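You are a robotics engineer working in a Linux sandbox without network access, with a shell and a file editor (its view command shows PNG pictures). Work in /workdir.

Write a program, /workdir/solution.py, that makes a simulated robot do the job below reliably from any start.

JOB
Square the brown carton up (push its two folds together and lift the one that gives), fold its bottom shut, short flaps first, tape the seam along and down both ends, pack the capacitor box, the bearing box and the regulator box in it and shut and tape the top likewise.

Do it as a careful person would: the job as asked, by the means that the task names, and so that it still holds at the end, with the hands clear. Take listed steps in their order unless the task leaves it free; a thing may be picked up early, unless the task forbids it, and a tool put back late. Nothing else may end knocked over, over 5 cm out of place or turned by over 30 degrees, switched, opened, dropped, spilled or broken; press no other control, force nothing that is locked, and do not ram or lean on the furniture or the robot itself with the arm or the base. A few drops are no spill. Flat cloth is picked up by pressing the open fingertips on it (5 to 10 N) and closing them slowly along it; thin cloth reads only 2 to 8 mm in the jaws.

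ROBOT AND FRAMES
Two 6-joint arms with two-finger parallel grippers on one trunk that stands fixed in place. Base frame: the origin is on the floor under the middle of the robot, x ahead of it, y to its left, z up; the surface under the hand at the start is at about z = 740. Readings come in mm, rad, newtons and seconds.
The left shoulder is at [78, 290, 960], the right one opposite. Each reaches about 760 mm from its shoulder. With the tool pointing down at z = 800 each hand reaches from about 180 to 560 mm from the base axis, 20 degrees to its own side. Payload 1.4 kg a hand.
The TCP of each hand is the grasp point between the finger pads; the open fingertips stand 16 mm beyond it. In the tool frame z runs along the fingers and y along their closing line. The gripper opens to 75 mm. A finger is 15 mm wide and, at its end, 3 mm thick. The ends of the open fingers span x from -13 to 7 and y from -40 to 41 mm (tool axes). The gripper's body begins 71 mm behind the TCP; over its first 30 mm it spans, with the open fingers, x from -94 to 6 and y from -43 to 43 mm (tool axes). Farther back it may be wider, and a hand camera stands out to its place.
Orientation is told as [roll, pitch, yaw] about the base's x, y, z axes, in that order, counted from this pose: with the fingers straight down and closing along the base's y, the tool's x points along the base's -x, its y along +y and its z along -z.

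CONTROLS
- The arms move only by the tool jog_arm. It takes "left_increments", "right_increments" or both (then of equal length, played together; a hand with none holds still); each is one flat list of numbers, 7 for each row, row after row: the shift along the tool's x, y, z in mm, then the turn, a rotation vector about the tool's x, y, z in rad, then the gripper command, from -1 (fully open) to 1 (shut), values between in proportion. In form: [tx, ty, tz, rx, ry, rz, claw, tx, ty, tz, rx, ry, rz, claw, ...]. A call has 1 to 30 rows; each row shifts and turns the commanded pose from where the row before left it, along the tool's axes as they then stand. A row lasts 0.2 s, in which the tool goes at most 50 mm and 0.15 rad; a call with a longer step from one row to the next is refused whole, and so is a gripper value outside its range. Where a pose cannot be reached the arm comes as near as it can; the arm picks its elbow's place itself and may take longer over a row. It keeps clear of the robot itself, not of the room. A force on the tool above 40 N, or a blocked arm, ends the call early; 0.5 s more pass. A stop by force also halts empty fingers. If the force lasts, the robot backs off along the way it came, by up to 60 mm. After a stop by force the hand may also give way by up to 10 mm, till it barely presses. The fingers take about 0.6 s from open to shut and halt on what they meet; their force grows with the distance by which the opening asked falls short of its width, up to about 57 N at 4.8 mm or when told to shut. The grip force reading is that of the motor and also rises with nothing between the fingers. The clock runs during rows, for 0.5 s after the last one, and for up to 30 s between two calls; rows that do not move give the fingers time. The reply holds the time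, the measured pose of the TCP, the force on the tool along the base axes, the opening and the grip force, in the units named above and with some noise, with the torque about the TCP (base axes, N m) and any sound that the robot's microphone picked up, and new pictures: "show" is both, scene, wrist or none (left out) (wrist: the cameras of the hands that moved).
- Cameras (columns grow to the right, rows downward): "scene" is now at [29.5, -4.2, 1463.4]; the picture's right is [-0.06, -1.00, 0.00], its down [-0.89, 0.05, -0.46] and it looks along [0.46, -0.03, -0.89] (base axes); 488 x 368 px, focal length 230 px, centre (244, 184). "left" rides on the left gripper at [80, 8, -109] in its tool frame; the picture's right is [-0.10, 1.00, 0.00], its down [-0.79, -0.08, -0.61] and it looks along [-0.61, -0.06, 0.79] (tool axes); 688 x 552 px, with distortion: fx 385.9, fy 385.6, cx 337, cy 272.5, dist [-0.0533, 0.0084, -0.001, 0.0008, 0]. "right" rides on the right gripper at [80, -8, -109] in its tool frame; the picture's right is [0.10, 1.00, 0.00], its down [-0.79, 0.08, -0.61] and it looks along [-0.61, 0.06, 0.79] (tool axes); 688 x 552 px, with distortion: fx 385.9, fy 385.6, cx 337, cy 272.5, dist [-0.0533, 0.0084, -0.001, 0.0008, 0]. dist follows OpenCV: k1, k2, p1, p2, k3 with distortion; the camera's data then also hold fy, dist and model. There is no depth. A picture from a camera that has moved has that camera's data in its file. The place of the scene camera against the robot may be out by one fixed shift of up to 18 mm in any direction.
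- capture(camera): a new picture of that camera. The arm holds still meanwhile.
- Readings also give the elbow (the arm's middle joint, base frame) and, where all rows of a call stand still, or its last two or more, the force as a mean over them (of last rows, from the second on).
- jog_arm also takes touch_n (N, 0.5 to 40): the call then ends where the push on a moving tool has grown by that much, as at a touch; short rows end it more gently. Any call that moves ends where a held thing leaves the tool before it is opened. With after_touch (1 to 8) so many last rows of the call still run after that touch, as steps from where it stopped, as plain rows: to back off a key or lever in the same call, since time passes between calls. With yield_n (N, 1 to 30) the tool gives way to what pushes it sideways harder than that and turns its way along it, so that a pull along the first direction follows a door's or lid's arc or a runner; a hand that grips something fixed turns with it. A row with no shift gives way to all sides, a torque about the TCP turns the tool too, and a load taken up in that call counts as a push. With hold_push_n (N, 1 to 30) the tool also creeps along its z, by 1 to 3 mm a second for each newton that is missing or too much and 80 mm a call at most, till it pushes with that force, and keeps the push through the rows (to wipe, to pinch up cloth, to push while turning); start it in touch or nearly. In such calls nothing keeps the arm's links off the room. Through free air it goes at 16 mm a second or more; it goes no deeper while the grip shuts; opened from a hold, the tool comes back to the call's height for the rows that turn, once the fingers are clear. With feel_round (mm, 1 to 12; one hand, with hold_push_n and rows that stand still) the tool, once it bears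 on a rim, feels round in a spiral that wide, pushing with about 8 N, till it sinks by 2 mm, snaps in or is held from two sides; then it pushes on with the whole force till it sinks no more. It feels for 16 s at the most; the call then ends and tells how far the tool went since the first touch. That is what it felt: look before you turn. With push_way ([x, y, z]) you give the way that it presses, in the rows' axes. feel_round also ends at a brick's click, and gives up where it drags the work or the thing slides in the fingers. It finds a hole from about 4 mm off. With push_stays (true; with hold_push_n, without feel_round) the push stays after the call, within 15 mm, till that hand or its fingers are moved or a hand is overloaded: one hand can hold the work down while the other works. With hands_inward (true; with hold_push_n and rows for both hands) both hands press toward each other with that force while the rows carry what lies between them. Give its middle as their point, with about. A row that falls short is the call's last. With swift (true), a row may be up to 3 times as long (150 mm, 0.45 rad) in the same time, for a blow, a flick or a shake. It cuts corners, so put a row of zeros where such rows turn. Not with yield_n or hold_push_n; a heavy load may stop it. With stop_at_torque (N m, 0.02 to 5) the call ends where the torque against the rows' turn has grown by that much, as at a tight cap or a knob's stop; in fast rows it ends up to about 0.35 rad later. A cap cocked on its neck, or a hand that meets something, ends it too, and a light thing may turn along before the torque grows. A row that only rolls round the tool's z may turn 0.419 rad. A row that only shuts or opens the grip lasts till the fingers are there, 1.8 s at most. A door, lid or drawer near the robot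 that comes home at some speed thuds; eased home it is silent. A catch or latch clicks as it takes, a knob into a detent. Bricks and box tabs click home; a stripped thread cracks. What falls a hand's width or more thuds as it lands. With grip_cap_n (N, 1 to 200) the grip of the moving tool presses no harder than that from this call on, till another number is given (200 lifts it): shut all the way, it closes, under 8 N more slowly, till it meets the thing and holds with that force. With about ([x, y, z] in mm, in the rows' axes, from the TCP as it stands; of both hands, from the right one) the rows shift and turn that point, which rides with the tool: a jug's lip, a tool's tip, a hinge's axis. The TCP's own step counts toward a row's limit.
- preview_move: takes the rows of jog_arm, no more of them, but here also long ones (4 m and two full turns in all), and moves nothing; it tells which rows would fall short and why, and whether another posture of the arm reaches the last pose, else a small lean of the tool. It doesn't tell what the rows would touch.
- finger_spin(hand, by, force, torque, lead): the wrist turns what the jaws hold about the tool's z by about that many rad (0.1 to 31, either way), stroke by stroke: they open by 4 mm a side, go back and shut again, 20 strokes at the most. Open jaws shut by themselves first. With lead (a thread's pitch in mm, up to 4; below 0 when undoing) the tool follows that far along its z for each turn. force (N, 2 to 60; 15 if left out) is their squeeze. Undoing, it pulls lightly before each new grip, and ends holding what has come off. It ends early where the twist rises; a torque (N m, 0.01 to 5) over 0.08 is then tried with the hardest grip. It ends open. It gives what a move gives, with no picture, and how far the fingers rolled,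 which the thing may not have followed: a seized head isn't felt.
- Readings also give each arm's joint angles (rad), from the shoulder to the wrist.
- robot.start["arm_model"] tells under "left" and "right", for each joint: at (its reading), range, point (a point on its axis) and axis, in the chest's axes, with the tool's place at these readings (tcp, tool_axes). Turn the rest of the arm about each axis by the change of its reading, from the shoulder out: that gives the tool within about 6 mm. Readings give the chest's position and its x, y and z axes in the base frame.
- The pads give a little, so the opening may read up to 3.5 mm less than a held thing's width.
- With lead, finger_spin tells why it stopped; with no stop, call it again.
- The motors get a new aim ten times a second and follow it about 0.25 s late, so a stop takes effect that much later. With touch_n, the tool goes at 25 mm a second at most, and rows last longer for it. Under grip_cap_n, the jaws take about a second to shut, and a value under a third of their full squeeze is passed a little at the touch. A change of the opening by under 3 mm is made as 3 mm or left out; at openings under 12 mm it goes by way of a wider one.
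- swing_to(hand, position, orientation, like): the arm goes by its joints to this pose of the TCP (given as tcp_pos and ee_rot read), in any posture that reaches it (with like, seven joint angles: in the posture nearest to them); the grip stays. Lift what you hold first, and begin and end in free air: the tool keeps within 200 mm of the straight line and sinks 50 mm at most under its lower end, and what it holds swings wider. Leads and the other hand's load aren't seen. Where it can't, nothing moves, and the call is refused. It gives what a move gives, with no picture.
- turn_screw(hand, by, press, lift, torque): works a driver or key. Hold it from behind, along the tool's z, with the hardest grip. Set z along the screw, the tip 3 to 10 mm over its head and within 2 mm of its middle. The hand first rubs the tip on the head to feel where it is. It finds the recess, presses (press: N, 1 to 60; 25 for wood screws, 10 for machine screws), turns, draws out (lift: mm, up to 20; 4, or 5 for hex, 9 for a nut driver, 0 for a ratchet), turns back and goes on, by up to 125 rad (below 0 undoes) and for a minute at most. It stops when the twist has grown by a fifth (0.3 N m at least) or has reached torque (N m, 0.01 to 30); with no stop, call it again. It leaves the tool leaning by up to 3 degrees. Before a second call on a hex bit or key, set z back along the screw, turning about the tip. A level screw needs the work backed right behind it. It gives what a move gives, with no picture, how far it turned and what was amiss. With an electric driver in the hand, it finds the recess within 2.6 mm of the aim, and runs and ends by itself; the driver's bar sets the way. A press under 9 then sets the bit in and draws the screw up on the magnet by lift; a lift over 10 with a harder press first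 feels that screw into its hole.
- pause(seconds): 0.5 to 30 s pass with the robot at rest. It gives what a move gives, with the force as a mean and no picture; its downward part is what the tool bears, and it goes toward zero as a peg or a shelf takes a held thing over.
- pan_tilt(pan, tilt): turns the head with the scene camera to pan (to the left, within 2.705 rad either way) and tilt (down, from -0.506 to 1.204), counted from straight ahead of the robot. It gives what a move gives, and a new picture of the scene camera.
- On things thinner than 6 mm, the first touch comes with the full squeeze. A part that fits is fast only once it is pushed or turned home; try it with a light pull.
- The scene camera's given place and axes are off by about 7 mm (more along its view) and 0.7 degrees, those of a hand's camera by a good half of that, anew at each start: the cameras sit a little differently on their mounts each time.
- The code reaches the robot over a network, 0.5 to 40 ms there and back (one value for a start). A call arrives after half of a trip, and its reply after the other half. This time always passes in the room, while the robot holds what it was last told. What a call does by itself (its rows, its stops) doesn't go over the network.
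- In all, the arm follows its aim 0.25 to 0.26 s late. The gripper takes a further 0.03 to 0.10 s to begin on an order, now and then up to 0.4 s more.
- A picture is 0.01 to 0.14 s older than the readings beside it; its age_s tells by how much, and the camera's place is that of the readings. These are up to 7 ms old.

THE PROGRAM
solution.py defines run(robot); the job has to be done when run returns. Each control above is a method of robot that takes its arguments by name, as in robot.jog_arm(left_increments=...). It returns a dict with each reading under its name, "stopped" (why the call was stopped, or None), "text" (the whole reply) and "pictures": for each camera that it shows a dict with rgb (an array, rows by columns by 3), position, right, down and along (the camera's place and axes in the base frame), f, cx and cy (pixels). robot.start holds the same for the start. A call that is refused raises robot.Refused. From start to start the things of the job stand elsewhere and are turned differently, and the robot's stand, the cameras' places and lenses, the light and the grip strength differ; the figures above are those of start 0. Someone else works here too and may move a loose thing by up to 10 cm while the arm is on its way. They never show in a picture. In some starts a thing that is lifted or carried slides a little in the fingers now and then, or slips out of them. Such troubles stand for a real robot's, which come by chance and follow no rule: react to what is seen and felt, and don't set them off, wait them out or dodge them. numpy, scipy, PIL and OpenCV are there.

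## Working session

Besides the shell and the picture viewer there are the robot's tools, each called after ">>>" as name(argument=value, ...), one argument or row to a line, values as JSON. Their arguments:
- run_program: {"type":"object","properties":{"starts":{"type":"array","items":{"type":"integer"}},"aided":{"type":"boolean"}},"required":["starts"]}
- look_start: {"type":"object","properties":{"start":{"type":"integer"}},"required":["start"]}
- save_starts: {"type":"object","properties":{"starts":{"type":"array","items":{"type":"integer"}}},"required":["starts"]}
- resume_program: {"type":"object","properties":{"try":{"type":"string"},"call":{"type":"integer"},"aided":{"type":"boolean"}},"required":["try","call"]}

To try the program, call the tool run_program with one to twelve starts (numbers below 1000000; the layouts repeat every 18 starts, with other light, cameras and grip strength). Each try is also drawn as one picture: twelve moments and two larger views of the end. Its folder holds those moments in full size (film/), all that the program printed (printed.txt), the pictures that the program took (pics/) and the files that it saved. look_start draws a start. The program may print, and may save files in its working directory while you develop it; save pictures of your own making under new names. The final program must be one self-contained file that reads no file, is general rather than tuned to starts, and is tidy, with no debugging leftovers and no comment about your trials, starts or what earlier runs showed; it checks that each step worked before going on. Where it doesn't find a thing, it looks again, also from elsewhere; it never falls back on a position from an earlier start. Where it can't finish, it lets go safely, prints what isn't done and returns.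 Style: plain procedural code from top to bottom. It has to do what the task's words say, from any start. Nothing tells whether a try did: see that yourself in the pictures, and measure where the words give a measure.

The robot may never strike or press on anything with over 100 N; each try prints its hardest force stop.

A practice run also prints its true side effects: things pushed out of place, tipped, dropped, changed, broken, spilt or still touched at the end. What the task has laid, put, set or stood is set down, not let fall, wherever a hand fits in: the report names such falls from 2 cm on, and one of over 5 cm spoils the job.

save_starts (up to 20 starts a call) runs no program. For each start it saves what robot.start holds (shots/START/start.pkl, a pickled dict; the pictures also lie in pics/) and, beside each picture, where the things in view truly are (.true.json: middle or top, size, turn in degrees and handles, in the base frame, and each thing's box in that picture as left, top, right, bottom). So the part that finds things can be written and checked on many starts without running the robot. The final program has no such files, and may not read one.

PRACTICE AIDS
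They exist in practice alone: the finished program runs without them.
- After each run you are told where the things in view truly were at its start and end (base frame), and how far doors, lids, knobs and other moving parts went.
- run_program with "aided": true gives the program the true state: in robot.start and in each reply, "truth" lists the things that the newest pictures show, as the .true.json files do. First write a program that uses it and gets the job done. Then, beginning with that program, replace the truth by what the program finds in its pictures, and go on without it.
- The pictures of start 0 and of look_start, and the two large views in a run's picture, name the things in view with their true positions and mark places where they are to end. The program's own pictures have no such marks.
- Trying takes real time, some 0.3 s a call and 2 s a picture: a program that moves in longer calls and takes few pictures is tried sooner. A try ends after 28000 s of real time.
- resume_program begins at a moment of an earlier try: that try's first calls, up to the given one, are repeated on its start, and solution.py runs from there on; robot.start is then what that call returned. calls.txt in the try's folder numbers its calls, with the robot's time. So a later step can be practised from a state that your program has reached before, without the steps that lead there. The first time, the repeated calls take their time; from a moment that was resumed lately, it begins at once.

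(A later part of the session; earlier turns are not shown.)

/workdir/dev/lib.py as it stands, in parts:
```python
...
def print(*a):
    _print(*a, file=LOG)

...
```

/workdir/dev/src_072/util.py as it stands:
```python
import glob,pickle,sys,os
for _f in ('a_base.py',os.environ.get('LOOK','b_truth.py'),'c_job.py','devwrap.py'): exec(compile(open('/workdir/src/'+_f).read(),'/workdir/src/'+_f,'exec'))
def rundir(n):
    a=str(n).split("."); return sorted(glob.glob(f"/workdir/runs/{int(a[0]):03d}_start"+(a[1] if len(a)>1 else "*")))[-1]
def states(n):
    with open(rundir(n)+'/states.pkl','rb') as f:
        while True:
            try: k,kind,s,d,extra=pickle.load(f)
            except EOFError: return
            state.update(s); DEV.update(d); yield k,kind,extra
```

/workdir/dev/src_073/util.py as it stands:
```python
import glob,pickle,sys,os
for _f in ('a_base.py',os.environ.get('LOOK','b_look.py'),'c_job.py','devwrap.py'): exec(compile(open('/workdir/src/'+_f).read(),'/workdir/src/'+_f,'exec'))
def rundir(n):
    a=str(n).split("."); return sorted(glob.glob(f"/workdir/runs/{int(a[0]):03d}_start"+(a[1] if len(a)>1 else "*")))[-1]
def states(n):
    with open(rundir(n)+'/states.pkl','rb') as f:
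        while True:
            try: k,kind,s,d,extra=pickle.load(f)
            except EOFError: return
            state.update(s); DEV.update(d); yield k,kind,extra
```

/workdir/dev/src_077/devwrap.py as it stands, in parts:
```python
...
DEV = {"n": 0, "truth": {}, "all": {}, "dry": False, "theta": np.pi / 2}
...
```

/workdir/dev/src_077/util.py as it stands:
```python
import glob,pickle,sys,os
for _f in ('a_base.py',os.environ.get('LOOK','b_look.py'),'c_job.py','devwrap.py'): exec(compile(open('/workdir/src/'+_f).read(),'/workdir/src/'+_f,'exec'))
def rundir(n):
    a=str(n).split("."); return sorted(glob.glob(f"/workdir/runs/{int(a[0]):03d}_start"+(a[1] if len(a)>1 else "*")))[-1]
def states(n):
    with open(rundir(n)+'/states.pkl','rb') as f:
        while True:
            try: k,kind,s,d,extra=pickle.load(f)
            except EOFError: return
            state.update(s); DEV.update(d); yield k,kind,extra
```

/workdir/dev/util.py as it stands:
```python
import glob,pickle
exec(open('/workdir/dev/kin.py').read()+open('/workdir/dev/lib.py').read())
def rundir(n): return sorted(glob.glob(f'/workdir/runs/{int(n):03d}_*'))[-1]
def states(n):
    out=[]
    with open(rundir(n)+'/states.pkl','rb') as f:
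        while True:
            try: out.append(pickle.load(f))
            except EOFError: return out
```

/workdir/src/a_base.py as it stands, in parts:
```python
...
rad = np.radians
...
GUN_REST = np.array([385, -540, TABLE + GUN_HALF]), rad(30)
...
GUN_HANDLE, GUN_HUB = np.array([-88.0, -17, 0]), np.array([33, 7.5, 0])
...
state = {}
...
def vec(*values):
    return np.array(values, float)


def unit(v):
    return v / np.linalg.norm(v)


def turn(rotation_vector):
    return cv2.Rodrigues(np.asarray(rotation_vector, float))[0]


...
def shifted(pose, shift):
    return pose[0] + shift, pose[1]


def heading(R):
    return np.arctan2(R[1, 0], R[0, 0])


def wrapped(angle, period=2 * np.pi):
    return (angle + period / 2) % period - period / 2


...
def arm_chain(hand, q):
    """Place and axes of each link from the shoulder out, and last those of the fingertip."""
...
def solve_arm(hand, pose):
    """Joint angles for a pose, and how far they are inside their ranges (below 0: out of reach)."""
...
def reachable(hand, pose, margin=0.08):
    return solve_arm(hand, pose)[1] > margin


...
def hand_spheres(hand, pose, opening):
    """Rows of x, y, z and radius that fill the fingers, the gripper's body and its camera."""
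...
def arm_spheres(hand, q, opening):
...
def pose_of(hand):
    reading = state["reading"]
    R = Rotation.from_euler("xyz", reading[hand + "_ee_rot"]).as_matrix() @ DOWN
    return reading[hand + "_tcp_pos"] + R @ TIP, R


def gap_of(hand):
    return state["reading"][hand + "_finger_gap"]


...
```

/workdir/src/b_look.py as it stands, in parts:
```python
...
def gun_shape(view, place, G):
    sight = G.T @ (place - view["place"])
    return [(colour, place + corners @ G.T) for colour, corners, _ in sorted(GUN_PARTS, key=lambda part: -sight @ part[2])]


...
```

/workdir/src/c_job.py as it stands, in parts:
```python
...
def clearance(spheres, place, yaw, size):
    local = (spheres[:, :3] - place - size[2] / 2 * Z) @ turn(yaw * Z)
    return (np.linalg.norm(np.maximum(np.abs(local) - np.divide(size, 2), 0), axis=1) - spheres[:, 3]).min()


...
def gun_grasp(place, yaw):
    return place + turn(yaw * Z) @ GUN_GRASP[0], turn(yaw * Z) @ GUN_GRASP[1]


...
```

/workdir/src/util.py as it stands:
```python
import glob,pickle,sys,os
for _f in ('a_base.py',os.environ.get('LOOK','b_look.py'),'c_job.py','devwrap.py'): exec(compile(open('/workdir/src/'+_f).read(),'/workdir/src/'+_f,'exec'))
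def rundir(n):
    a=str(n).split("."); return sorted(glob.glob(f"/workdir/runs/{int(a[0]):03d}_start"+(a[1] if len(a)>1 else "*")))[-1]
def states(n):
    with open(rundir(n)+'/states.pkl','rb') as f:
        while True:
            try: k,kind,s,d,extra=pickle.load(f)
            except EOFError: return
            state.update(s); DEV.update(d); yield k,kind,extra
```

```bash
cd /workdir/src; cat > /tmp/a.py <<'E'
exec(open('/workdir/src/util.py').read())
for k,kind,extra in states('79.45'):
    if k in (21,29) and kind!='step':
        q=np.delete(state['reading']['left_joint angles'],2); a=arm_spheres('left',q,50)
        print(k,pose_of('left')[0].round(),pose_of('left')[1][:,2]*10,q*10,[p.round() for p,R in arm_chain('left',q)[2:5]],clearance(a[10:],vec(0,0,870),0,(316,820,23)))
for run,a,b in (('79.44',159,163),('79.44',174,178),('79.43',137,158)):
  for k,kind,extra in states(run):
    if a<=k<=b and kind=='jog_arm':
        t=DEV['all']['red tape gun']; p,R=pose_of('right')
        print(run,k,p.round(),R[:,2].round(2)*10,'y %.0f'%np.degrees(np.arctan2(R[1,1],R[0,1])),'gap',gap_of('right'),np.round(state['reading']['right_ft_force']),t['centre'],t['yaw'],t.get('tilt'),state['gun'][0].round(),np.degrees(heading(state['gun'][1])).round())
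for y in range(0,70,10): print(y,solve_arm('right',gun_grasp(GUN_REST[0],rad(y))),solve_arm('right',shifted(gun_grasp(GUN_REST[0],rad(y)),100*Z))[1])
E
python3 /tmp/a.py
```

```text
21 [291. 279. 801.] [ 5.  -0.  -8.7] [ 1.2 -2.4 28.   0.7 16.2  1. ] [array([  19.,  305., 1217.]), array([ 202.,  283., 1045.]), array([238., 279., 981.])] -17.0
29 [291. 286. 802.] [ 5.   0.  -8.7] [ 0.8 -2.5 28.   0.6 16.1  0.7] [array([  16.,  303., 1216.]), array([ 201.,  289., 1045.]), array([238., 286., 981.])] -17.0
79.44 159 [ 479. -706.  841.] [ 4.7 -4.6 -7.6] y -59 gap 70.0 [-1.  1.  2.] [541.0, -646.0, 769.0] 31.0 0 [ 547. -643.  769.] 30.0
79.44 161 [ 484. -691.  765.] [ 4.7 -4.5 -7.6] y -59 gap 70.0 [-0.  0.  3.] [541.0, -646.0, 769.0] 31.0 0 [ 547. -643.  769.] 30.0
79.44 162 [ 487. -695.  770.] [ 4.9 -4.7 -7.4] y -60 gap 0.0 [-1. -0.  0.] [538.0, -644.0, 769.0] 43.0 0 [ 547. -643.  769.] 30.0
79.44 163 [ 486. -696.  770.] [ 4.9 -4.7 -7.4] y -61 gap 0.0 [ 1. -1.  0.] [538.0, -644.0, 769.0] 43.0 0 [ 547. -643.  769.] 30.0
79.44 174 [ 486. -716.  841.] [ 5.  -4.9 -7.2] y -47 gap 69.7 [-0. -1.  2.] [538.0, -644.0, 769.0] 43.0 0 [ 542. -642.  769.] 42.0
79.44 176 [ 485. -705.  765.] [ 5.  -4.8 -7.2] y -47 gap 69.7 [-1.  2.  2.] [538.0, -644.0, 769.0] 43.0 0 [ 542. -642.  769.] 42.0
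79.44 177 [ 489. -707.  770.] [ 5.1 -4.9 -7. ] y -48 gap 0.0 [ 1. -2.  0.] [540.0, -646.0, 769.0] 47.0 0 [ 542. -642.  769.] 42.0
79.44 178 [ 489. -708.  771.] [ 5.1 -5.  -7. ] y -48 gap 0.0 [ 0. -0. -0.] [540.0, -646.0, 769.0] 47.0 0 [ 542. -642.  769.] 42.0
79.43 137 [ 278. -662.  764.] [  0.   -0.1 -10. ] y -80 gap 70.3 [-0. -1.  1.] [354.0, -616.0, 769.0] 10.0 0 [ 357. -617.  769.] 9.0
79.43 138 [ 278. -659.  762.] [  0.  -0. -10.] y -80 gap 21.8 [0. 1. 2.] [358.0, -624.0, 772.0] 7.0 4 [ 357. -617.  769.] 9.0
79.43 139 [ 324. -622.  760.] [  0.   -0.4 -10. ] y -61 gap 21.8 [ 0. -2.  2.] [389.0, -566.0, 770.0] 26.0 1 [ 357. -617.  769.] 9.0
79.43 140 [ 323. -613.  760.] [ -0.   -0.2 -10. ] y -61 gap 70.3 [ 0.  0. -1.] [389.0, -566.0, 769.0] 26.0 0 [ 357. -617.  769.] 9.0
79.43 141 [ 321. -607.  870.] [ -0.2   0.1 -10. ] y -61 gap 70.3 [-1.  1. -2.] [389.0, -566.0, 769.0] 26.0 0 [ 357. -617.  769.] 9.0
79.43 142 [ 218. -527.  999.] [ 1.7 -2.4 -9.6] y 35 gap 70.3 [ 2. -2.  1.] [389.0, -566.0, 769.0] 26.0 0 [ 357. -617.  769.] 9.0
79.43 144 [ 319. -623.  839.] [  0.1  -0.1 -10. ] y -64 gap 70.3 [-0. -0.  1.] [389.0, -566.0, 769.0] 26.0 0 [ 392. -566.  769.] 25.0
79.43 146 [ 325. -627.  764.] [  0.1  -0.1 -10. ] y -65 gap 70.3 [-1. -0.  2.] [389.0, -566.0, 769.0] 26.0 0 [ 392. -566.  769.] 25.0
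79.43 147 [ 325. -626.  763.] [  0.1  -0.1 -10. ] y -65 gap 21.8 [-1.  1.  3.] [395.0, -572.0, 771.0] 23.0 3 [ 392. -566.  769.] 25.0
79.43 148 [ 325. -620.  763.] [  0.2  -0.5 -10. ] y -61 gap 21.8 [ 1. -2.  2.] [393.0, -564.0, 769.0] 25.0 0 [ 392. -566.  769.] 25.0
79.43 149 [ 321. -606.  759.] [  0.   -0.2 -10. ] y -61 gap 70.3 [ 0. -0. -0.] [392.0, -564.0, 769.0] 26.0 0 [ 392. -566.  769.] 25.0
79.43 150 [ 319. -600.  871.] [ -0.2   0.1 -10. ] y -60 gap 70.3 [ 0. -0. -1.] [392.0, -563.0, 769.0] 25.0 0 [ 392. -566.  769.] 25.0
79.43 151 [ 218. -528.  999.] [ 1.7 -2.4 -9.6] y 35 gap 70.3 [ 2. -2.  0.] [392.0, -563.0, 769.0] 25.0 0 [ 392. -566.  769.] 25.0
79.43 153 [ 321. -619.  838.] [  0.1  -0.1 -10. ] y -66 gap 70.3 [ 0. -0.  1.] [392.0, -563.0, 769.0] 25.0 0 [ 395. -565.  769.] 24.0
79.43 155 [ 327. -624.  764.] [  0.1  -0.1 -10. ] y -66 gap 70.3 [0. 0. 3.] [392.0, -563.0, 769.0] 25.0 0 [ 395. -565.  769.] 24.0
79.43 156 [ 328. -622.  763.] [  0.   -0.1 -10. ] y -66 gap 21.8 [-0.  0.  1.] [397.0, -570.0, 771.0] 21.0 3 [ 395. -565.  769.] 24.0
79.43 157 [ 326. -618.  762.] [  0.1  -0.5 -10. ] y -61 gap 21.8 [-0. -1.  1.] [392.0, -563.0, 769.0] 26.0 0 [ 395. -565.  769.] 24.0
79.43 158 [ 323. -607.  759.] [  0.   -0.2 -10. ] y -61 gap 70.3 [ 0. -1.  0.] [392.0, -563.0, 769.0] 26.0 0 [ 395. -565.  769.] 24.0
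0 (array([-1. ,  0.5,  2.2,  0.2,  1.3,  2.2]), np.float64(-0.15045012091007415)) -0.15045012091007415
10 (array([-1. ,  0.6,  2.1,  0.3,  1.3,  2. ]), np.float64(0.060526497349559394)) 0.060526497349559394
20 (array([-1. ,  0.7,  2. ,  0.4,  1.2,  1.8]), np.float64(0.2587735325227012)) 0.2587735325227012
30 (array([-1. ,  0.8,  1.8,  0.6,  1.2,  1.6]), np.float64(0.4449282265604537)) 0.4449282265604537
40 (array([-1. ,  0.8,  1.6,  0.7,  1.2,  1.4]), np.float64(0.6198925128067874)) 0.5254290549623735
50 (array([-1. ,  0.9,  1.4,  0.9,  1.2,  1.3]), np.float64(0.6793040777652629)) 0.39224093658826686
60 (array([-1. ,  1. ,  1.3,  1. ,  1.3,  1.1]), np.float64(0.5327419535107796)) 0.2517880680661666
```

```bash
cd /workdir/src; ./sub a_base.py <<'E'
    return solve_arm(hand, pose)[1] > margin
===>
    return solve_arm(hand, pose)[1] > margin and clearance(hand_spheres(hand, pose, 75), *TRUNK) > 150 * margin
=====
SHOULDER_PLATE =
===>
TRUNK = 870 * Z, 0, (316, 820, 23)
SHOULDER_PLATE =
=====
def gap_between(some, others):
...
.min()
===>
def clearance(spheres, place, yaw, size):
    """The least distance of the spheres from a block that stands at a place."""
    local = (spheres[:, :3] - place - size[2] / 2 * Z) @ turn(yaw * Z)
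    return (np.linalg.norm(np.maximum(np.abs(local) - np.divide(size, 2), 0), axis=1) - spheres[:, 3]).min()
E
grep -n "gap_between" *.py; grep -n -A6 "^def clearance" a_base.py
./sub c_job.py <<'E'
def clearance(spheres, place, yaw, size):
...
def carton_walls():
===>
def carton_walls():
=====
        q, margin = solve_arm("left", pose)
        choices.append((10 * (margin < 0.12) + 3 * abs(np.sin(yaw)) + 0.3 * abs(q - now).max(), yaw, pose))
===>
        fits = reachable("left", pose, 0.12) and reachable("left", shifted(pose, 50 * Z), 0.12)
        choices.append((3 * abs(np.sin(yaw)) + 0.3 * abs(solve_arm("left", pose)[0] - now).max() - 10 * fits, yaw, pose))
=====
(state["gun"][0] - place)[:2]) < 22 and abs(wrapped(heading(state["gun"][1]) - yaw)) < rad(10)
===>
(state["gun"][0] - place)[:2]) < 32 and abs(wrapped(heading(state["gun"][1]) - yaw)) < rad(13)
=====
            tip = place + t * (goal - place) * (1, 1, 0) + swing @ G @ GUN_HANDLE - 10 * Z
===>
            tip = place + t * (shift + 12 * unit(shift)) + swing @ G @ GUN_HANDLE - 13 * Z
=====
    choices = []
    for way, share in itertools.product((1, -1), np.linspace(0, 1, 9)):
===>
    shift, choices = (goal - place) * (1, 1, 0), []
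    for way, share in itertools.product((1, -1), np.linspace(0, 1, 9)):
E
./sub b_look.py <<'E'
gun_shape(view, *state["gun"]), 22) * (1, 1, 0)
===>
gun_shape(view, *state["gun"]), 28)
E
./mk
```

```text
180:def clearance(spheres, place, yaw, size):
181-    """The least distance of the spheres from a block that stands at a place."""
182-    local = (spheres[:, :3] - place - size[2] / 2 * Z) @ turn(yaw * Z)
183-    return (np.linalg.norm(np.maximum(np.abs(local) - np.divide(size, 2), 0), axis=1) - spheres[:, 3]).min()
184-
185-
186-# ---------------------------------------------------------------- moving
clear the work place/lyi {'leaf': (7, 4, 'left')}
square the carton up/lyi {'table': (-13, 30, 'left')}
stand the carton bottom up/lyi {'pole': (-2, 33, 'right')}
fold the near long flap of the bottom/inv {'pole': (35, 109, 'left')}
tape the bottom/inv {'reach': (-9, 156, 'right[ 1.   0.4  2.9 -1.6  2.4 -1.1]'), 'pole': (28, 147, 'right')}
lay the tape gun down after the bottom/inv {'guncarton': (31, 179, 'right')}
slide the carton back after the bottom/inv {'reach': (2, 187, 'right[-0.2  0.8  1.1  1.5  0.9 -0.8]')}
stand the carton upright/lyi {'pole': (15, 194, 'right')}
fold the near long flap of the top/upr {'pole': (34, 318, 'left')}
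tape the top/upr {'reach': (-61, 364, 'right[ 0.6  0.7  3.1 -2.1  1.9 -0.9]'), 'pole': (-18, 360, 'right')}
slide the carton back after the top/upr {'reach': (3, 392, 'right[-0.2  1.   1.   1.5  1.  -0.8]'), 'leaf': (24, 392, 'right')}
dry end 400 calls 665 s 
```

>>> run_program(
  starts=[44,45,48,49,50],
  aided=true,
)

```text
start 44: the program ran to its end; ended at 527 s after 339 calls; force stops 0; side effects: none; picture: runs/080_start44/film.png
truly, at the start (base frame, mm): brown carton middle [539.0, -193.0, 742.0], turned -103.0 degrees; capacitor box middle [351.0, -29.0, 758.0], turned 142.0 degrees; brown carton inside top [496.0, -183.0, 818.0], turned -103.0 degrees; bearing box middle [372.0, 69.0, 754.0], turned 58.0 degrees; regulator box middle [543.0, 102.0, 762.0], turned -100.0 degrees; brown carton front bottom flap middle [453.0, -173.0, 742.0], turned to 0.0 degrees (shut 90.0, open 0.0); brown carton back bottom flap middle [418.0, -319.0, 751.0], turned to 0.0 degrees (shut 90.0, open 0.0); brown carton left bottom flap middle [464.0, -140.0, 748.0], turned to 0.0 degrees (shut 90.0, open 0.0); brown carton right bottom flap middle [414.0, -354.0, 744.0], turned to -0.0 degrees (shut 90.0, open 0.0); brown carton back wall middle [505.0, -339.0, 751.0], turned to 178.0 degrees (shut 90.0, open 0.0); brown carton left wall middle [547.0, -159.0, 748.0], turned to 2.0 degrees (shut 90.0, open 0.0)
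truly, at the end (base frame, mm): brown carton middle [461.0, -90.0, 866.0], turned -83.0 degrees; capacitor box middle [506.0, 293.0, 758.0], turned 179.0 degrees; brown carton inside top [537.0, -81.0, 911.0], turned -83.0 degrees; bearing box middle [430.0, 286.0, 754.0], turned 179.0 degrees; regulator box middle [322.0, 281.0, 762.0], turned 178.0 degrees; red tape gun middle [363.0, -550.0, 769.0], turned 31.0 degrees
truly, parts that move: brown carton front bottom flap turns from 90 (shut) to 0 (open) degrees: 0 at the start, -9.5 to 90.3 on the way, 90.2 at the end; brown carton back bottom flap turns from 90 (shut) to 0 (open) degrees: 0 at the start, -2.2 to 90.3 on the way, 90.3 at the end; brown carton left bottom flap turns from 90 (shut) to 0 (open) degrees: 0 at the start, 0 to 169.6 on the way, 89.9 at the end; brown carton right bottom flap turns from 90 (shut) to 0 (open) degrees: -0 at the start, -0.3 to 153.6 on the way, 89.9 at the end; brown carton back wall turns from 90 (shut) to 0 (open) degrees: 178 at the start, 45 to 178 on the way, 92 at the end; brown carton left wall turns from 90 (shut) to 0 (open) degrees: 2 at the start, 2 to 135 on the way, 88 at the end; brown carton back top flap turns from 90 (shut) to 0 (open) degrees: 0 at the start, -1 to 2.4 on the way, 0.5 at the end; brown carton front top flap turns from 90 (shut) to 0 (open) degrees: 0 at the start, -2 to 3.6 on the way, 1.4 at the end

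start 45: the program ran to its end; ended at 415 s after 269 calls; force stops 0; side effects: pk gun is still touched; picture: runs/080_start45/film.png
truly, at the start (base frame, mm): brown carton middle [476.0, -199.0, 742.0], turned -76.0 degrees; capacitor box middle [268.0, -6.0, 758.0], turned -163.0 degrees; brown carton inside top [433.0, -210.0, 818.0], turned -76.0 degrees; bearing box middle [277.0, -84.0, 754.0], turned -130.0 degrees; regulator box middle [531.0, 12.0, 762.0], turned -88.0 degrees; brown carton front bottom flap middle [390.0, -221.0, 742.0], turned to 0.0 degrees (shut 90.0, open 0.0); brown carton left bottom flap middle [385.0, -186.0, 748.0], turned to 0.0 degrees (shut 90.0, open 0.0); brown carton back bottom flap middle [428.0, -366.0, 751.0], turned to 0.0 degrees (shut 90.0, open 0.0); brown carton left wall middle [467.0, -165.0, 748.0], turned to 2.0 degrees (shut 90.0, open 0.0); brown carton back wall middle [514.0, -344.0, 751.0], turned to 178.0 degrees (shut 90.0, open 0.0); brown carton left top flap middle [550.0, -144.0, 748.0], turned to 0.0 degrees (shut 90.0, open 0.0); brown carton front top flap middle [562.0, -177.0, 742.0], turned to 0.0 degrees (shut 90.0, open 0.0); brown carton back top flap middle [600.0, -322.0, 751.0], turned to 0.0 degrees (shut 90.0, open 0.0); red tape gun middle [365.0, -667.0, 769.0], turned 16.0 degrees; carton leaflet middle [740.0, -175.0, 873.0], turned -82.0 degrees
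truly, at the end (base frame, mm): brown carton middle [355.0, -307.0, 866.0], turned -53.0 degrees; capacitor box middle [395.0, 281.0, 758.0], turned -178.0 degrees; brown carton inside top [416.0, -261.0, 911.0], turned -53.0 degrees; bearing box middle [502.0, 289.0, 754.0], turned 1.0 degrees; regulator box middle [283.0, 278.0, 762.0], turned -44.0 degrees; red tape gun middle [471.0, -534.0, 947.0], turned -6.0 degrees; brown carton left bottom flap middle [372.0, -205.0, 907.0], turned to 99.7 degrees (shut 90.0, open 0.0); brown carton front bottom flap middle [385.0, -284.0, 917.0], turned to 90.3 degrees (shut 90.0, open 0.0); brown carton back bottom flap middle [451.0, -243.0, 917.0], turned to 90.3 degrees (shut 90.0, open 0.0); brown carton left wall middle [351.0, -174.0, 866.0], turned to 87.4 degrees (shut 90.0, open 0.0); brown carton right bottom flap middle [463.0, -322.0, 913.0], turned to 90.0 degrees (shut 90.0, open 0.0); brown carton back wall middle [482.0, -220.0, 866.0], turned to 92.6 degrees (shut 90.0, open 0.0); brown carton right wall middle [485.0, -353.0, 866.0], turned to 87.4 degrees (shut 90.0, open 0.0); brown carton left top flap middle [352.0, -174.0, 782.0], turned to 0.6 degrees (shut 90.0, open 0.0); brown carton front top flap middle [355.0, -307.0, 778.0], turned to 1.0 degrees (shut 90.0, open 0.0); brown carton back top flap middle [481.0, -221.0, 778.0], turned to 1.2 degrees (shut 90.0, open 0.0)
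truly, parts that move: brown carton front bottom flap turns from 90 (shut) to 0 (open) degrees: 0 at the start, -6.2 to 90.3 on the way, 90.3 at the end; brown carton left bottom flap turns from 90 (shut) to 0 (open) degrees: 0 at the start, 0 to 172 on the way, 99.7 at the end; brown carton back bottom flap turns from 90 (shut) to 0 (open) degrees: 0 at the start, -3.6 to 90.3 on the way, 90.3 at the end; brown carton left wall turns from 90 (shut) to 0 (open) degrees: 2 at the start, 2 to 135 on the way, 87.4 at the end; brown carton back wall turns from 90 (shut) to 0 (open) degrees: 178 at the start, 45 to 178 on the way, 92.6 at the end; brown carton left top flap turns from 90 (shut) to 0 (open) degrees: 0 at the start, 0 to 0.6 on the way, 0.6 at the end; brown carton front top flap turns from 90 (shut) to 0 (open) degrees: 0 at the start, -1.3 to 2.7 on the way, 1 at the end; brown carton back top flap turns from 90 (shut) to 0 (open) degrees: 0 at the start, 0 to 4.8 on the way, 1.2 at the end

start 48: the program ran to its end; ended at 600 s after 400 calls; force stops 0; side effects: pk regulator is still touched; picture: runs/080_start48/film.png
truly, at the start (base frame, mm): brown carton middle [437.0, -228.0, 742.0], turned -83.0 degrees; capacitor box middle [405.0, -35.0, 758.0], turned -55.0 degrees; brown carton inside top [393.0, -233.0, 818.0], turned -83.0 degrees; bearing box middle [550.0, -30.0, 754.0], turned -40.0 degrees; regulator box middle [605.0, 69.0, 762.0], turned -153.0 degrees; brown carton left bottom flap middle [349.0, -203.0, 748.0], turned to 0.0 degrees (shut 90.0, open 0.0); brown carton front bottom flap middle [349.0, -239.0, 742.0], turned to 0.0 degrees (shut 90.0, open 0.0); brown carton left wall middle [433.0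, -193.0, 748.0], turned to 2.0 degrees (shut 90.0, open 0.0); brown carton back bottom flap middle [367.0, -387.0, 751.0], turned to 0.0 degrees (shut 90.0, open 0.0); brown carton back wall middle [455.0, -377.0, 751.0], turned to 178.0 degrees (shut 90.0, open 0.0); brown carton left top flap middle [517.0, -183.0, 748.0], turned to 0.0 degrees (shut 90.0, open 0.0); brown carton front top flap middle [525.0, -217.0, 742.0], turned to 0.0 degrees (shut 90.0, open 0.0); brown carton back top flap middle [543.0, -366.0, 751.0], turned to 0.0 degrees (shut 90.0, open 0.0)
truly, at the end (base frame, mm): brown carton middle [431.0, 0.0, 792.0], turned -74.0 degrees; capacitor box middle [413.0, -22.0, 764.0], turned -72.0 degrees; brown carton inside top [357.0, -21.0, 748.0], turned -74.0 degrees; bearing box middle [311.0, -48.0, 758.0], turned -76.0 degrees; regulator box middle [357.0, -42.0, 943.0], turned 104.0 degrees; brown carton back top flap middle [285.0, -48.0, 881.0], turned to 1.0 degrees (shut 90.0, open 0.0); brown carton front top flap middle [430.0, 0.0, 881.0], turned to 1.0 degrees (shut 90.0, open 0.0); brown carton right top flap middle [388.0, -132.0, 877.0], turned to 0.0 degrees (shut 90.0, open 0.0); brown carton left top flap middle [328.0, 83.0, 877.0], turned to 1.1 degrees (shut 90.0, open 0.0); brown carton back wall middle [285.0, -48.0, 792.0], turned to 92.5 degrees (shut 90.0, open 0.0); brown carton right wall middle [388.0, -132.0, 792.0], turned to 87.5 degrees (shut 90.0, open 0.0); brown carton back bottom flap middle [322.0, -38.0, 742.0], turned to 90.0 degrees (shut 90.0, open 0.0); brown carton front bottom flap middle [394.0, -11.0, 742.0], turned to 90.2 degrees (shut 90.0, open 0.0); brown carton right bottom flap middle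 [376.0, -95.0, 746.0], turned to 89.9 degrees (shut 90.0, open 0.0); brown carton left bottom flap middle [339.0, 47.0, 746.0], turned to 90.3 degrees (shut 90.0, open 0.0); red tape gun middle [380.0, -550.0, 769.0], turned 29.0 degrees
truly, parts that move: brown carton left bottom flap turns from 90 (shut) to 0 (open) degrees: 0 at the start, 0 to 172 on the way, 90.3 at the end; brown carton front bottom flap turns from 90 (shut) to 0 (open) degrees: 0 at the start, -11.9 to 90.3 on the way, 90.2 at the end; brown carton left wall turns from 90 (shut) to 0 (open) degrees: 2 at the start, 2 to 135 on the way, 87.5 at the end; brown carton back bottom flap turns from 90 (shut) to 0 (open) degrees: 0 at the start, -6.5 to 90.1 on the way, 90 at the end; brown carton back wall turns from 90 (shut) to 0 (open) degrees: 178 at the start, 45 to 178 on the way, 92.5 at the end; brown carton left top flap turns from 90 (shut) to 0 (open) degrees: 0 at the start, 0 to 3.5 on the way, 1.1 at the end; brown carton front top flap turns from 90 (shut) to 0 (open) degrees: 0 at the start, -6.3 to 8.4 on the way, 1 at the end; brown carton back top flap turns from 90 (shut) to 0 (open) degrees: 0 at the start, -0.8 to 2.7 on the way, 1 at the end

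start 49: the program ran to its end; ended at 901 s after 612 calls; force stops 0; side effects: pk gun is still touched; picture: runs/080_start49/film.png
truly, at the start (base frame, mm): brown carton middle [468.0, -87.0, 742.0], turned -102.0 degrees; capacitor box middle [257.0, 167.0, 758.0], turned -68.0 degrees; brown carton inside top [425.0, -78.0, 818.0], turned -102.0 degrees; bearing box middle [605.0, 115.0, 754.0], turned -73.0 degrees; regulator box middle [409.0, 190.0, 762.0], turned 120.0 degrees; brown carton front bottom flap middle [381.0, -69.0, 742.0], turned to 0.0 degrees (shut 90.0, open 0.0); brown carton left bottom flap middle [392.0, -35.0, 748.0], turned to 0.0 degrees (shut 90.0, open 0.0); brown carton back bottom flap middle [350.0, -215.0, 751.0], turned to 0.0 degrees (shut 90.0, open 0.0); brown carton left wall middle [475.0, -53.0, 748.0], turned to 2.0 degrees (shut 90.0, open 0.0); brown carton back wall middle [437.0, -234.0, 751.0], turned to 178.0 degrees (shut 90.0, open 0.0); brown carton left top flap middle [559.0, -70.0, 748.0], turned to 0.0 degrees (shut 90.0, open 0.0); brown carton front top flap middle [555.0, -106.0, 742.0], turned to 0.0 degrees (shut 90.0, open 0.0); brown carton back top flap middle [524.0, -252.0, 751.0], turned to 0.0 degrees (shut 90.0, open 0.0)
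truly, at the end (base frame, mm): brown carton middle [488.0, -209.0, 792.0], turned -55.0 degrees; red tape gun middle [472.0, -539.0, 938.0], turned 63.0 degrees; brown carton right top flap middle [469.0, -318.0, 836.0], turned to 94.9 degrees (shut 90.0, open 0.0); brown carton right wall middle [492.0, -348.0, 792.0], turned to 87.4 degrees (shut 90.0, open 0.0); brown carton back top flap middle [398.0, -282.0, 843.0], turned to 90.4 degrees (shut 90.0, open 0.0); brown carton back wall middle [366.0, -304.0, 792.0], turned to 92.6 degrees (shut 90.0, open 0.0); brown carton front top flap middle [457.0, -232.0, 843.0], turned to 90.2 degrees (shut 90.0, open 0.0); brown carton left top flap middle [385.0, -195.0, 835.0], turned to 96.9 degrees (shut 90.0, open 0.0); brown carton left wall middle [362.0, -166.0, 792.0], turned to 87.4 degrees (shut 90.0, open 0.0)
truly, parts that move: brown carton front bottom flap turns from 90 (shut) to 0 (open) degrees: 0 at the start, -5.3 to 90.5 on the way, 90 at the end; brown carton left bottom flap turns from 90 (shut) to 0 (open) degrees: 0 at the start, 0 to 172 on the way, 89.7 at the end; brown carton back bottom flap turns from 90 (shut) to 0 (open) degrees: 0 at the start, -5.5 to 90.2 on the way, 90 at the end; brown carton left wall turns from 90 (shut) to 0 (open) degrees: 2 at the start, 2 to 135 on the way, 87.4 at the end; brown carton back wall turns from 90 (shut) to 0 (open) degrees: 178 at the start, 45 to 178 on the way, 92.6 at the end; brown carton left top flap turns from 90 (shut) to 0 (open) degrees: 0 at the start, 0 to 172 on the way, 96.9 at the end; brown carton front top flap turns from 90 (shut) to 0 (open) degrees: 0 at the start, -5 to 90.2 on the way, 90.2 at the end; brown carton back top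 flap turns from 90 (shut) to 0 (open) degrees: 0 at the start, -3.5 to 90.5 on the way, 90.4 at the end

start 50: the program ran to its end; ended at 103 s after 68 calls; force stops 0; side effects: none; picture: runs/080_start50/film.png
truly, at the start (base frame, mm): brown carton middle [417.0, -188.0, 742.0], turned -61.0 degrees; capacitor box middle [414.0, 105.0, 758.0], turned -90.0 degrees; brown carton inside top [378.0, -210.0, 818.0], turned -61.0 degrees; bearing box middle [513.0, 166.0, 754.0], turned 126.0 degrees; regulator box middle [618.0, -21.0, 762.0], turned -139.0 degrees; brown carton left bottom flap middle [325.0, -199.0, 748.0], turned to 0.0 degrees (shut 90.0, open 0.0); brown carton front bottom flap middle [339.0, -231.0, 742.0], turned to 0.0 degrees (shut 90.0, open 0.0); brown carton left wall middle [400.0, -158.0, 748.0], turned to 2.0 degrees (shut 90.0, open 0.0); brown carton left top flap middle [474.0, -116.0, 748.0], turned to 0.0 degrees (shut 90.0, open 0.0); brown carton back bottom flap middle [412.0, -362.0, 751.0], turned to 0.0 degrees (shut 90.0, open 0.0); brown carton front top flap middle [495.0, -145.0, 742.0], turned to 0.0 degrees (shut 90.0, open 0.0); brown carton back wall middle [489.0, -319.0, 751.0], turned to 178.0 degrees (shut 90.0, open 0.0); brown carton back top flap middle [567.0, -276.0, 751.0], turned to 0.0 degrees (shut 90.0, open 0.0)
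truly, at the end (base frame, mm): brown carton middle [417.0, -188.0, 742.0], turned -61.0 degrees; capacitor box middle [395.0, 351.0, 758.0], turned -4.0 degrees; brown carton inside top [378.0, -210.0, 818.0], turned -61.0 degrees; regulator box middle [545.0, 21.0, 762.0], turned -140.0 degrees; brown carton left top flap middle [474.0, -116.0, 748.0], turned to 0.0 degrees (shut 90.0, open 0.0); brown carton front top flap middle [495.0, -145.0, 742.0], turned to 0.0 degrees (shut 90.0, open 0.0); brown carton left wall middle [400.0, -158.0, 748.0], turned to 2.0 degrees (shut 90.0, open 0.0); brown carton back top flap middle [567.0, -276.0, 751.0], turned to 0.0 degrees (shut 90.0, open 0.0); brown carton left bottom flap middle [325.0, -199.0, 748.0], turned to 0.0 degrees (shut 90.0, open 0.0); brown carton front bottom flap middle [339.0, -231.0, 742.0], turned to 0.0 degrees (shut 90.0, open 0.0); brown carton back wall middle [489.0, -319.0, 751.0], turned to 178.0 degrees (shut 90.0, open 0.0); brown carton back bottom flap middle [412.0, -362.0, 751.0], turned to 0.0 degrees (shut 90.0, open 0.0); brown carton right bottom flap middle [432.0, -391.0, 744.0], turned to -0.0 degrees (shut 90.0, open 0.0); red tape gun middle [466.0, -621.0, 769.0], turned 2.0 degrees; carton leaflet middle [813.0, -321.0, 873.0], turned -84.0 degrees
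truly, parts that move: brown carton left bottom flap turns from 90 (shut) to 0 (open) degrees: 0 at the start, 0 to 0 on the way, 0 at the end; brown carton front bottom flap turns from 90 (shut) to 0 (open) degrees: 0 at the start, 0 to 0 on the way, 0 at the end; brown carton left wall turns from 90 (shut) to 0 (open) degrees: 2 at the start, 2 to 2 on the way, 2 at the end; brown carton left top flap turns from 90 (shut) to 0 (open) degrees: 0 at the start, 0 to 0 on the way, 0 at the end; brown carton back bottom flap turns from 90 (shut) to 0 (open) degrees: 0 at the start, 0 to 0 on the way, 0 at the end; brown carton front top flap turns from 90 (shut) to 0 (open) degrees: 0 at the start, 0 to 0 on the way, 0 at the end; brown carton back wall turns from 90 (shut) to 0 (open) degrees: 178 at the start, 178 to 178 on the way, 178 at the end; brown carton back top flap turns from 90 (shut) to 0 (open) degrees: 0 at the start, 0 to 0 on the way, 0 at the end
```

```bash
cd /workdir/src; cat > ../s <<'E'
#!/bin/bash
# short log: only troubles and key lines
/workdir/l $1 | grep -E '^####|!!|##|Error|failed| tape \[|== (end|tape|put)| v ' | grep -v -E 'v carton|left the tool' | cut -c1-190 | awk '{k=$2 $3 $5; if (k!=p || $2!="v") print; p=k}'
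E
chmod +x ../s; ../s
```

```text
#### 080_start44
 171 == tape the bottom t=280 real=328 | w=87 bb=46 bf=43 bl=89 br=89 [392 -270 866] yaw -56
 ## 193 ['heard: snap, rip']
 ## 200 ['heard: snap, rip']
 ## 215 ['heard: snap']
 223 tape [31 31 31 2 0 28 31 31 1 0 14 28 22] [389 -270]
 223 !! the tape does not run from end to end | w=88 bb=90 bf=90 bl=90 br=90 tf=2 [389 -270 866] yaw -56
 ## 259 ['heard: rip, rip']
 ## 276 ['heard: snap']
 284 tape [31 31 31 31 31 30 29 29 29 28 45 26 22] [389 -272]
 305 !! the carton did not turn over | w=88 bl=90 [467 -78 866] yaw -87
 322 !! the carton did not turn over
 339 !! the carton did not turn over
require:300 < lay_on_side:1367 < attempt:1466 RuntimeError('the carton did not turn over')
 339 failed
#### 080_start45
 198 == tape the bottom t=314 real=381 | w=87 bb=44 bf=45 bl=100 br=89 [417 -263 866] yaw -54
 ## 217 ['heard: snap, rip']
 ## 242 ['heard: snap']
 249 tape [30 32 31 32 30 29 31 30 31 3 14 32 25] [418 -264]
 249 !! the tape does not run from end to end | w=87 bb=90 bf=90 bl=100 br=90 [418 -264 866] yaw -53
 ## 259 ['left hand out of reach, approached as far as the arm can: row 21 (row 21: the arm is stretched; short by 6.0 mm and 0.0 rad)']
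 259 !! a move was stopped (out of reach) | w=87 bb=90 bf=90 bl=100 br=90 [418 -264 866] yaw -53
 ## 269 ['left hand out of reach, approached as far as the arm can: row 21 (row 21: the arm is stretched; short by 4.0 mm and 0.0 rad)']
 269 !! a move was stopped (out of reach) | w=87 bb=90 bf=90 bl=100 br=90 [418 -264 866] yaw -53
require:300 < move:242 < press_flaps:1226 < tape_seam:1340 < attempt:1466 RuntimeError('a move was stopped (out of reach)')
 269 failed | w=87 bb=90 bf=90 bl=100 br=90 [418 -264 866] yaw -53
#### 080_start48
 v capacitor box 38 f386 [-9 15 3] (75, 36, 36)
 203 == tape the bottom t=324 real=357 | w=87 bb=46 bf=41 bl=94 br=89 [397 -274 866] yaw -55
 ## 225 ['heard: rip, rip']
 ## 247 ['heard: snap']
 254 tape [33 31 32 32 32 32 31 32 31 29 45 35 26] [397 -273]
 354 !! the carton was moved | w=88 [358 -24 792] yaw -74 cap [13 -28 -54] 2/4 bea [10 -34 51] -2/0
 377 !! the carton was moved | w=88 [358 -24 792] yaw -74 cap [13 -28 -54] 2/4 bea [10 -34 51] -2/0
 400 !! the carton was moved | w=88 [358 -24 792] yaw -74 cap [13 -28 -54] 2/4 bea [10 -34 51] -2/0
require:300 < offset_in:619 < carton_offset:625 < pack_box:1396 < attempt:1466 RuntimeError('the carton was moved')
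 400 failed | w=88 [358 -24 792] yaw -74 cap [13 -28 -54] 2/4 bea [10 -34 51] -2/0
#### 080_start49
 199 == tape the bottom t=310 real=381 | w=87 bb=45 bf=43 bl=95 br=98 tf=2 [430 -256 866] yaw -53
 ## 215 ['heard: rip, rip']
 ## 220 ['heard: rip, rip']
 ## 239 ['heard: snap']
 248 tape [31 31 32 31 32 32 32 33 32 31 41 33 26] [431 -256]
 ## 329 ['the left forearm leant on something, up to 5 N']
 ## 330 ['the left forearm leant on something, up to 4 N']
 445 == tape the top t=678 real=891 | w=87 br=94 tb=43 tf=45 tl=97 tr=95 [425 -259 792] yaw -54
 ## 462 ['heard: snap, rip']
 ## 465 ['heard: rip, rip']
 ## 470 ['heard: rip, rip']
 ## 488 ['heard: snap, rip']
 ## 489 ['heard: snap']
 495 tape [33 31 30 32 30 31 31 31 31 30 29 25 22] [427 -257]
 495 !! the tape does not run from end to end | w=87 br=94 tb=90 tf=90 tl=97 tr=95 [427 -257 792] yaw -55
 ## 517 ['heard: snap, rip']
 ## 521 ['heard: rip, rip']
 ## 545 ['heard: snap, rip']
 ## 546 ['heard: snap']
 552 tape [32 31 30 31 31 31 32 30 31 30 30 25 23] [427 -257]
 552 !! the tape does not run from end to end | w=87 tb=90 tf=90 tl=97 [427 -257 792] yaw -55
 ## 576 ['heard: snap, rip']
 ## 605 ['heard: snap, rip']
 ## 606 ['heard: snap']
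 612 tape [32 31 31 31 30 31 31 30 31 29 31 24 23] [427 -257]
 612 !! the tape does not run from end to end | w=87 tb=90 tf=90 tl=97 [427 -257 792] yaw -54
require:300 < tape_seam:1350 < attempt:1466 RuntimeError('the tape does not run from end to end')
 612 failed | w=87 tb=90 tf=90 tl=97 [427 -257 792] yaw -54
#### 080_start50
 40 !! the fingers came down on the regulator box | w=2 [453 -254 746] yaw -61
 54 !! the fingers came down on the regulator box | w=2 [453 -254 746] yaw -61
 68 !! the fingers came down on the regulator box | w=2 [453 -254 746] yaw -61
require:300 < take_box:716 < clear_work_place:764 < attempt:1466 RuntimeError('the fingers came down on the regulator box')
 68 failed | w=2 [453 -254 746] yaw -61
```

```bash
cd /workdir/src; cat rl; ./rl 080.44 175 216; echo; ./rl 080.45 205 243; echo; ./rl 080.49 452 490
```

```text
#!/bin/bash
../l $1 | grep ' roll ' | awk -v a=${2:-0} -v b=${3:-9999} '$1>=a && $1<=b' | sed 's/heard: //g; s/roll //; s/roller/r/; s/true/t/; s/lean //'
 183 [155 -55 -10 0 0] [1 -2 -4] [389 -271] r [161 7 -48] -10 t [163 6 -45]
 184 [155 -55 -10 0 0] [2 -2 -7] [389 -271] r [161 6 -50] -10 t [163 5 -46]
 185 [120 -55 -10 -4 0] [2 -1 -7] [389 -271] r [121 4 -55] -12 t [128 2 -52]
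 186 [121 -18 -10 -4 0] [2 -0 -2] rip [389 -271] r [120 4 -25] -11 t [125 2 -21]
 187 [121 -18 -10 -4 0] [2 -0 0] riprip [389 -271] r [120 5 -20] -11 t [128 3 -17]
 188 [104 29 -2 -0 0] [2 -2 -5] [389 -270] r [98 8 36] -3 t [99 9 44]
 189 [104 29 -2 -0 0] [2 -2 -5] [389 -270] r [96 6 30] -4 t [98 8 37]
 190 [70 17 -1 -1 6] [2 5 -5] [389 -270] r [56 -5 5] -4 t [58 -5 12]
 191 [70 17 -1 -1 6] [2 10 -5] [389 -270] r [52 -1 4] -5 t [54 1 12]
 192 [70 17 -1 -1 6] [2 12 -5] [389 -270] r [49 3 4] -5 t [51 6 12]
 193 [35 17 0 -1 10] [2 12 -5] snap, rip [389 -270] r [25 6 2] -3 t [26 10 12]
 197 [0 5 4 -1 5] [2 5 -5] rip [389 -270] r [-8 16 1] 3 t [-10 21 12]
 198 [0 5 4 -1 5] [2 1 -5] rip [389 -270] r [-10 12 1] 2 t [-11 18 12]
 199 [0 5 4 -1 5] [2 -0 -5] rip [389 -270] r [-11 8 1] 2 t [-13 14 12]
 200 [-30 5 9 -1 5] [2 2 -5] snap, rip [389 -270] r [-40 4 -1] 7 t [-45 10 13]
 201 [-52 5 14 -0 5] [2 4 -5] rip [389 -270] r [-58 4 -1] 13 t [-66 11 13]
 202 [-58 5 28 0 5] [2 4 -5] [389 -270] r [-60 6 -0] 27 t [-73 11 13]
 203 [-63 5 41 0 5] [2 1 -5] [389 -270] r [-63 11 4] 40 t [-80 11 13]
 204 [-68 5 54 0 5] [2 -3 -5] rip [389 -270] r [-70 12 8] 53 t [-88 9 13]
 205 [-68 5 54 0 5] [2 -6 -5] rip [389 -270] r [-71 11 9] 53 t [-91 8 13]
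 206 [-78 8 54 0 4] [2 -5 -5] rip [389 -270] r [-77 5 9] 54 t [-95 3 13]
 207 [-86 8 54 0 4] [2 -2 -5] [389 -270] r [-84 4 9] 54 t [-102 0 14]
 208 [-94 8 54 0 4] [2 -1 -5] [389 -270] r [-90 4 10] 54 t [-109 2 13]
 209 [-102 8 54 0 4] [2 -1 -5] [389 -270] r [-109 8 -4] 51 t [-129 7 -1]
 210 [-108 -21 60 0 0] [3 -2 -6] [389 -270] r [-111 8 -19] 59 t [-130 4 -19]
 211 [-108 -21 60 3 0] [3 0 -8] [389 -270] r [-104 3 -18] 60 t [-126 1 -20]
 212 [-101 -27 60 5 0] [3 1 -9] rip [389 -270] r [-102 7 -24] 59 t [-126 6 -27]
 213 [-100 -40 60 5 0] [3 -1 -8] rip [389 -270] r [-102 9 -40] 59 t [-125 7 -41]
 214 [-100 -54 60 5 0] [3 -3 -9] [389 -270] r [-102 9 -53] 59 t [-124 6 -54]
 215 [-102 -59 44 4 0] [3 -3 -7] snap [389 -270] r [-102 8 -61] 44 t [-126 10 -57]
 216 [-137 50 25 0 0] [3 -7 -9] [389 -270] r [-137 12 55] 25 t [-155 18 66]

 210 [155 -55 -10 0 0] [-2 -1 -6] [417 -264] r [157 -1 -45] -9 t [158 2 -38]
 211 [155 -55 -10 0 0] [-2 -1 -6] [417 -264] r [153 -3 -55] -10 t [154 3 -49]
 212 [120 -55 -10 -4 0] [-2 -3 -5] rip [417 -264] r [120 0 -56] -10 t [128 3 -50]
 213 [121 -23 -10 -4 0] [-2 -3 0] rip [417 -264] r [119 -2 -30] -10 t [125 2 -24]
 214 [121 -23 -10 -4 0] [-2 -3 0] riprip [417 -264] r [119 -2 -22] -10 t [126 -1 -16]
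 215 [104 24 -2 -0 0] [-2 -4 -6] [417 -264] r [93 -1 33] -3 t [96 1 42]
 216 [104 24 -2 -0 0] [-2 -4 -6] [417 -264] r [91 -2 25] -4 t [91 1 34]
 217 [70 12 -1 -1 6] [-2 1 -6] snap, rip [418 -264] r [53 -9 1] -4 t [56 -4 12]
 218 [70 12 -1 -1 6] [-2 3 -6] snap, riprip [418 -263] r [49 -6 1] -4 t [53 -1 12]
 219 [35 12 0 -1 10] [-2 5 -6] rip [418 -263] r [25 -4 -0] -2 t [26 2 12]
 223 [0 2 4 -1 5] [-2 1 -6] rip [417 -264] r [-15 4 -2] 2 t [-16 11 12]
 224 [0 2 4 -1 5] [-2 -2 -6] rip [417 -264] r [-15 2 -2] 2 t [-16 9 12]
 225 [-30 2 9 -1 5] [-2 -0 -6] rip [417 -264] r [-45 -3 -3] 7 t [-47 3 13]
 226 [-52 2 14 -0 5] [-2 -0 -6] rip [417 -264] r [-62 -1 -4] 12 t [-65 4 12]
 227 [-58 2 28 0 5] [-2 -0 -6] [417 -264] r [-65 -1 -3] 27 t [-74 2 13]
 228 [-63 2 41 0 5] [-2 -1 -6] rip [417 -264] r [-69 -0 -1] 40 t [-83 -0 13]
 229 [-68 2 54 0 5] [-2 -4 -6] [417 -264] r [-75 4 3] 53 t [-91 -3 13]
 230 [-78 2 54 0 4] [-2 -5 -6] [417 -264] r [-82 1 4] 53 t [-99 -4 13]
 231 [-86 2 54 0 4] [-2 -4 -6] rip [417 -264] r [-89 -2 4] 54 t [-104 -8 13]
 232 [-94 2 54 0 4] [-2 -5 -6] [417 -264] r [-102 0 -1] 52 t [-120 -7 7]
 233 [-102 2 54 0 4] [-2 -4 -6] [417 -264] r [-117 -1 -15] 51 t [-135 -6 -6]
 234 [-115 -27 60 0 0] [1 -5 -8] [417 -264] r [-121 0 -23] 59 t [-139 -6 -18]
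 235 [-117 -27 60 3 0] [1 2 -12] rip [418 -264] r [-107 -10 -20] 61 t [-126 -17 -14]
 236 [-117 -27 60 3 0] [1 5 -13] rip [418 -264] r [-107 -4 -24] 61 t [-127 -11 -20]
 237 [-103 -33 60 5 0] [1 -0 -11] rip [418 -264] r [-105 7 -35] 60 t [-125 0 -30]
 238 [-103 -33 60 5 0] [1 -4 -10] rip [418 -264] r [-105 5 -34] 59 t [-126 -1 -30]
 239 [-103 -33 60 5 0] [1 -6 -8] rip [418 -264] r [-105 2 -34] 60 t [-124 -3 -28]
 240 [-101 -46 60 5 0] [1 -7 -11] [418 -264] r [-105 2 -42] 59 t [-125 -5 -37]
 241 [-101 -60 60 5 0] [1 -7 -10] rip [418 -264] r [-105 0 -60] 59 t [-124 -6 -55]
 242 [-103 -66 44 4 0] [1 -8 -9] snap [418 -264] r [-106 1 -67] 44 t [-125 1 -57]
 243 [-138 50 25 0 0] [1 -9 -10] [418 -264] r [-139 2 53] 25 t [-153 6 69]

 457 [155 -55 -10 0 0] [-2 -6 -10] [427 -257] r [155 7 -40] -9 t [149 11 -34]
 458 [155 -55 -10 0 0] [-2 -7 -13] [427 -257] r [152 0 -51] -9 t [146 4 -46]
 459 [120 -55 -10 -4 0] [-2 -6 -7] rip [427 -257] r [127 -2 -64] -9 t [126 1 -59]
 460 [120 -55 -10 -4 0] [-2 -6 -2] rip [427 -257] r [127 -2 -63] -8 t [129 -0 -59]
 461 [120 -55 -10 -4 0] [-2 -6 1] rip [427 -257] r [127 -2 -59] -8 t [127 1 -55]
 462 [121 -29 -10 -4 0] [-2 -4 2] snap, rip [427 -257] r [127 -3 -31] -10 t [128 0 -28]
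 463 [104 18 -2 -0 0] [-2 -5 -2] [427 -257] r [103 -1 24] -3 t [99 2 28]
 464 [104 18 -2 -0 0] [-2 -5 -4] [427 -257] r [102 -1 20] -3 t [97 0 24]
 465 [70 6 -1 -1 6] [-2 -5 -4] rip, rip [427 -257] r [72 -1 7] -2 t [68 1 13]
 466 [35 6 0 -1 10] [-2 -4 -4] rip [427 -257] r [44 -2 7] 0 t [42 2 12]
 470 [0 10 4 -1 5] [-2 -4 -4] rip, rip [427 -257] r [-3 -1 8] 2 t [-5 -0 12]
 471 [-30 10 9 -1 5] [-2 -4 -4] rip [427 -257] r [-33 -0 10] 7 t [-36 0 12]
 472 [-52 10 14 -0 5] [-2 -5 -4] rip [427 -257] r [-51 2 11] 13 t [-53 2 12]
 473 [-58 10 28 0 5] [-2 -6 -4] [427 -257] r [-57 0 12] 27 t [-58 0 13]
 474 [-63 10 41 0 5] [-2 -6 -4] rip [427 -257] r [-62 -0 11] 40 t [-60 2 12]
 475 [-68 10 54 0 5] [-2 -5 -4] [427 -257] r [-65 -1 10] 53 t [-63 5 13]
 476 [-78 11 54 0 4] [-2 -2 -4] [427 -257] r [-70 -5 10] 54 t [-69 0 13]
 477 [-86 11 54 0 4] [-2 -0 -4] [427 -257] r [-77 -3 10] 54 t [-77 3 12]
 478 [-94 11 54 0 4] [-2 0 -4] [427 -257] r [-86 -1 10] 54 t [-85 7 12]
 479 [-102 11 54 0 4] [-2 -1 -4] rip [427 -257] r [-95 1 10] 54 t [-93 8 13]
 480 [-110 11 54 0 4] [-2 -1 -4] [427 -257] r [-102 0 10] 54 t [-100 7 13]
 481 [-118 11 54 0 4] [-2 -1 -4] rip [427 -257] r [-112 0 9] 54 t [-109 5 13]
 482 [-126 11 54 0 4] [-2 -1 -4] [427 -257] r [-129 -0 -3] 51 t [-128 6 -1]
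 483 [-134 -18 60 0 0] [1 -3 -4] [427 -257] r [-132 3 -18] 59 t [-132 12 -17]
 484 [-135 -18 60 3 0] [1 1 -6] [427 -257] r [-124 -5 -17] 60 t [-127 6 -15]
 485 [-128 -24 60 5 0] [1 0 -7] rip [427 -257] r [-122 1 -23] 60 t [-126 10 -20]
 486 [-126 -37 60 5 0] [1 -2 -6] [427 -257] r [-122 3 -38] 59 t [-125 14 -35]
 487 [-126 -51 60 5 0] [1 -3 -6] rip [427 -257] r [-123 2 -52] 59 t [-127 12 -51]
 488 [-128 -57 44 4 0] [1 -5 -8] snap, rip [427 -257] r [-124 3 -55] 44 t [-125 11 -53]
 489 [-163 50 25 0 0] [1 -8 -6] snap [427 -257] r [-158 4 47] 24 t [-158 5 47]
```

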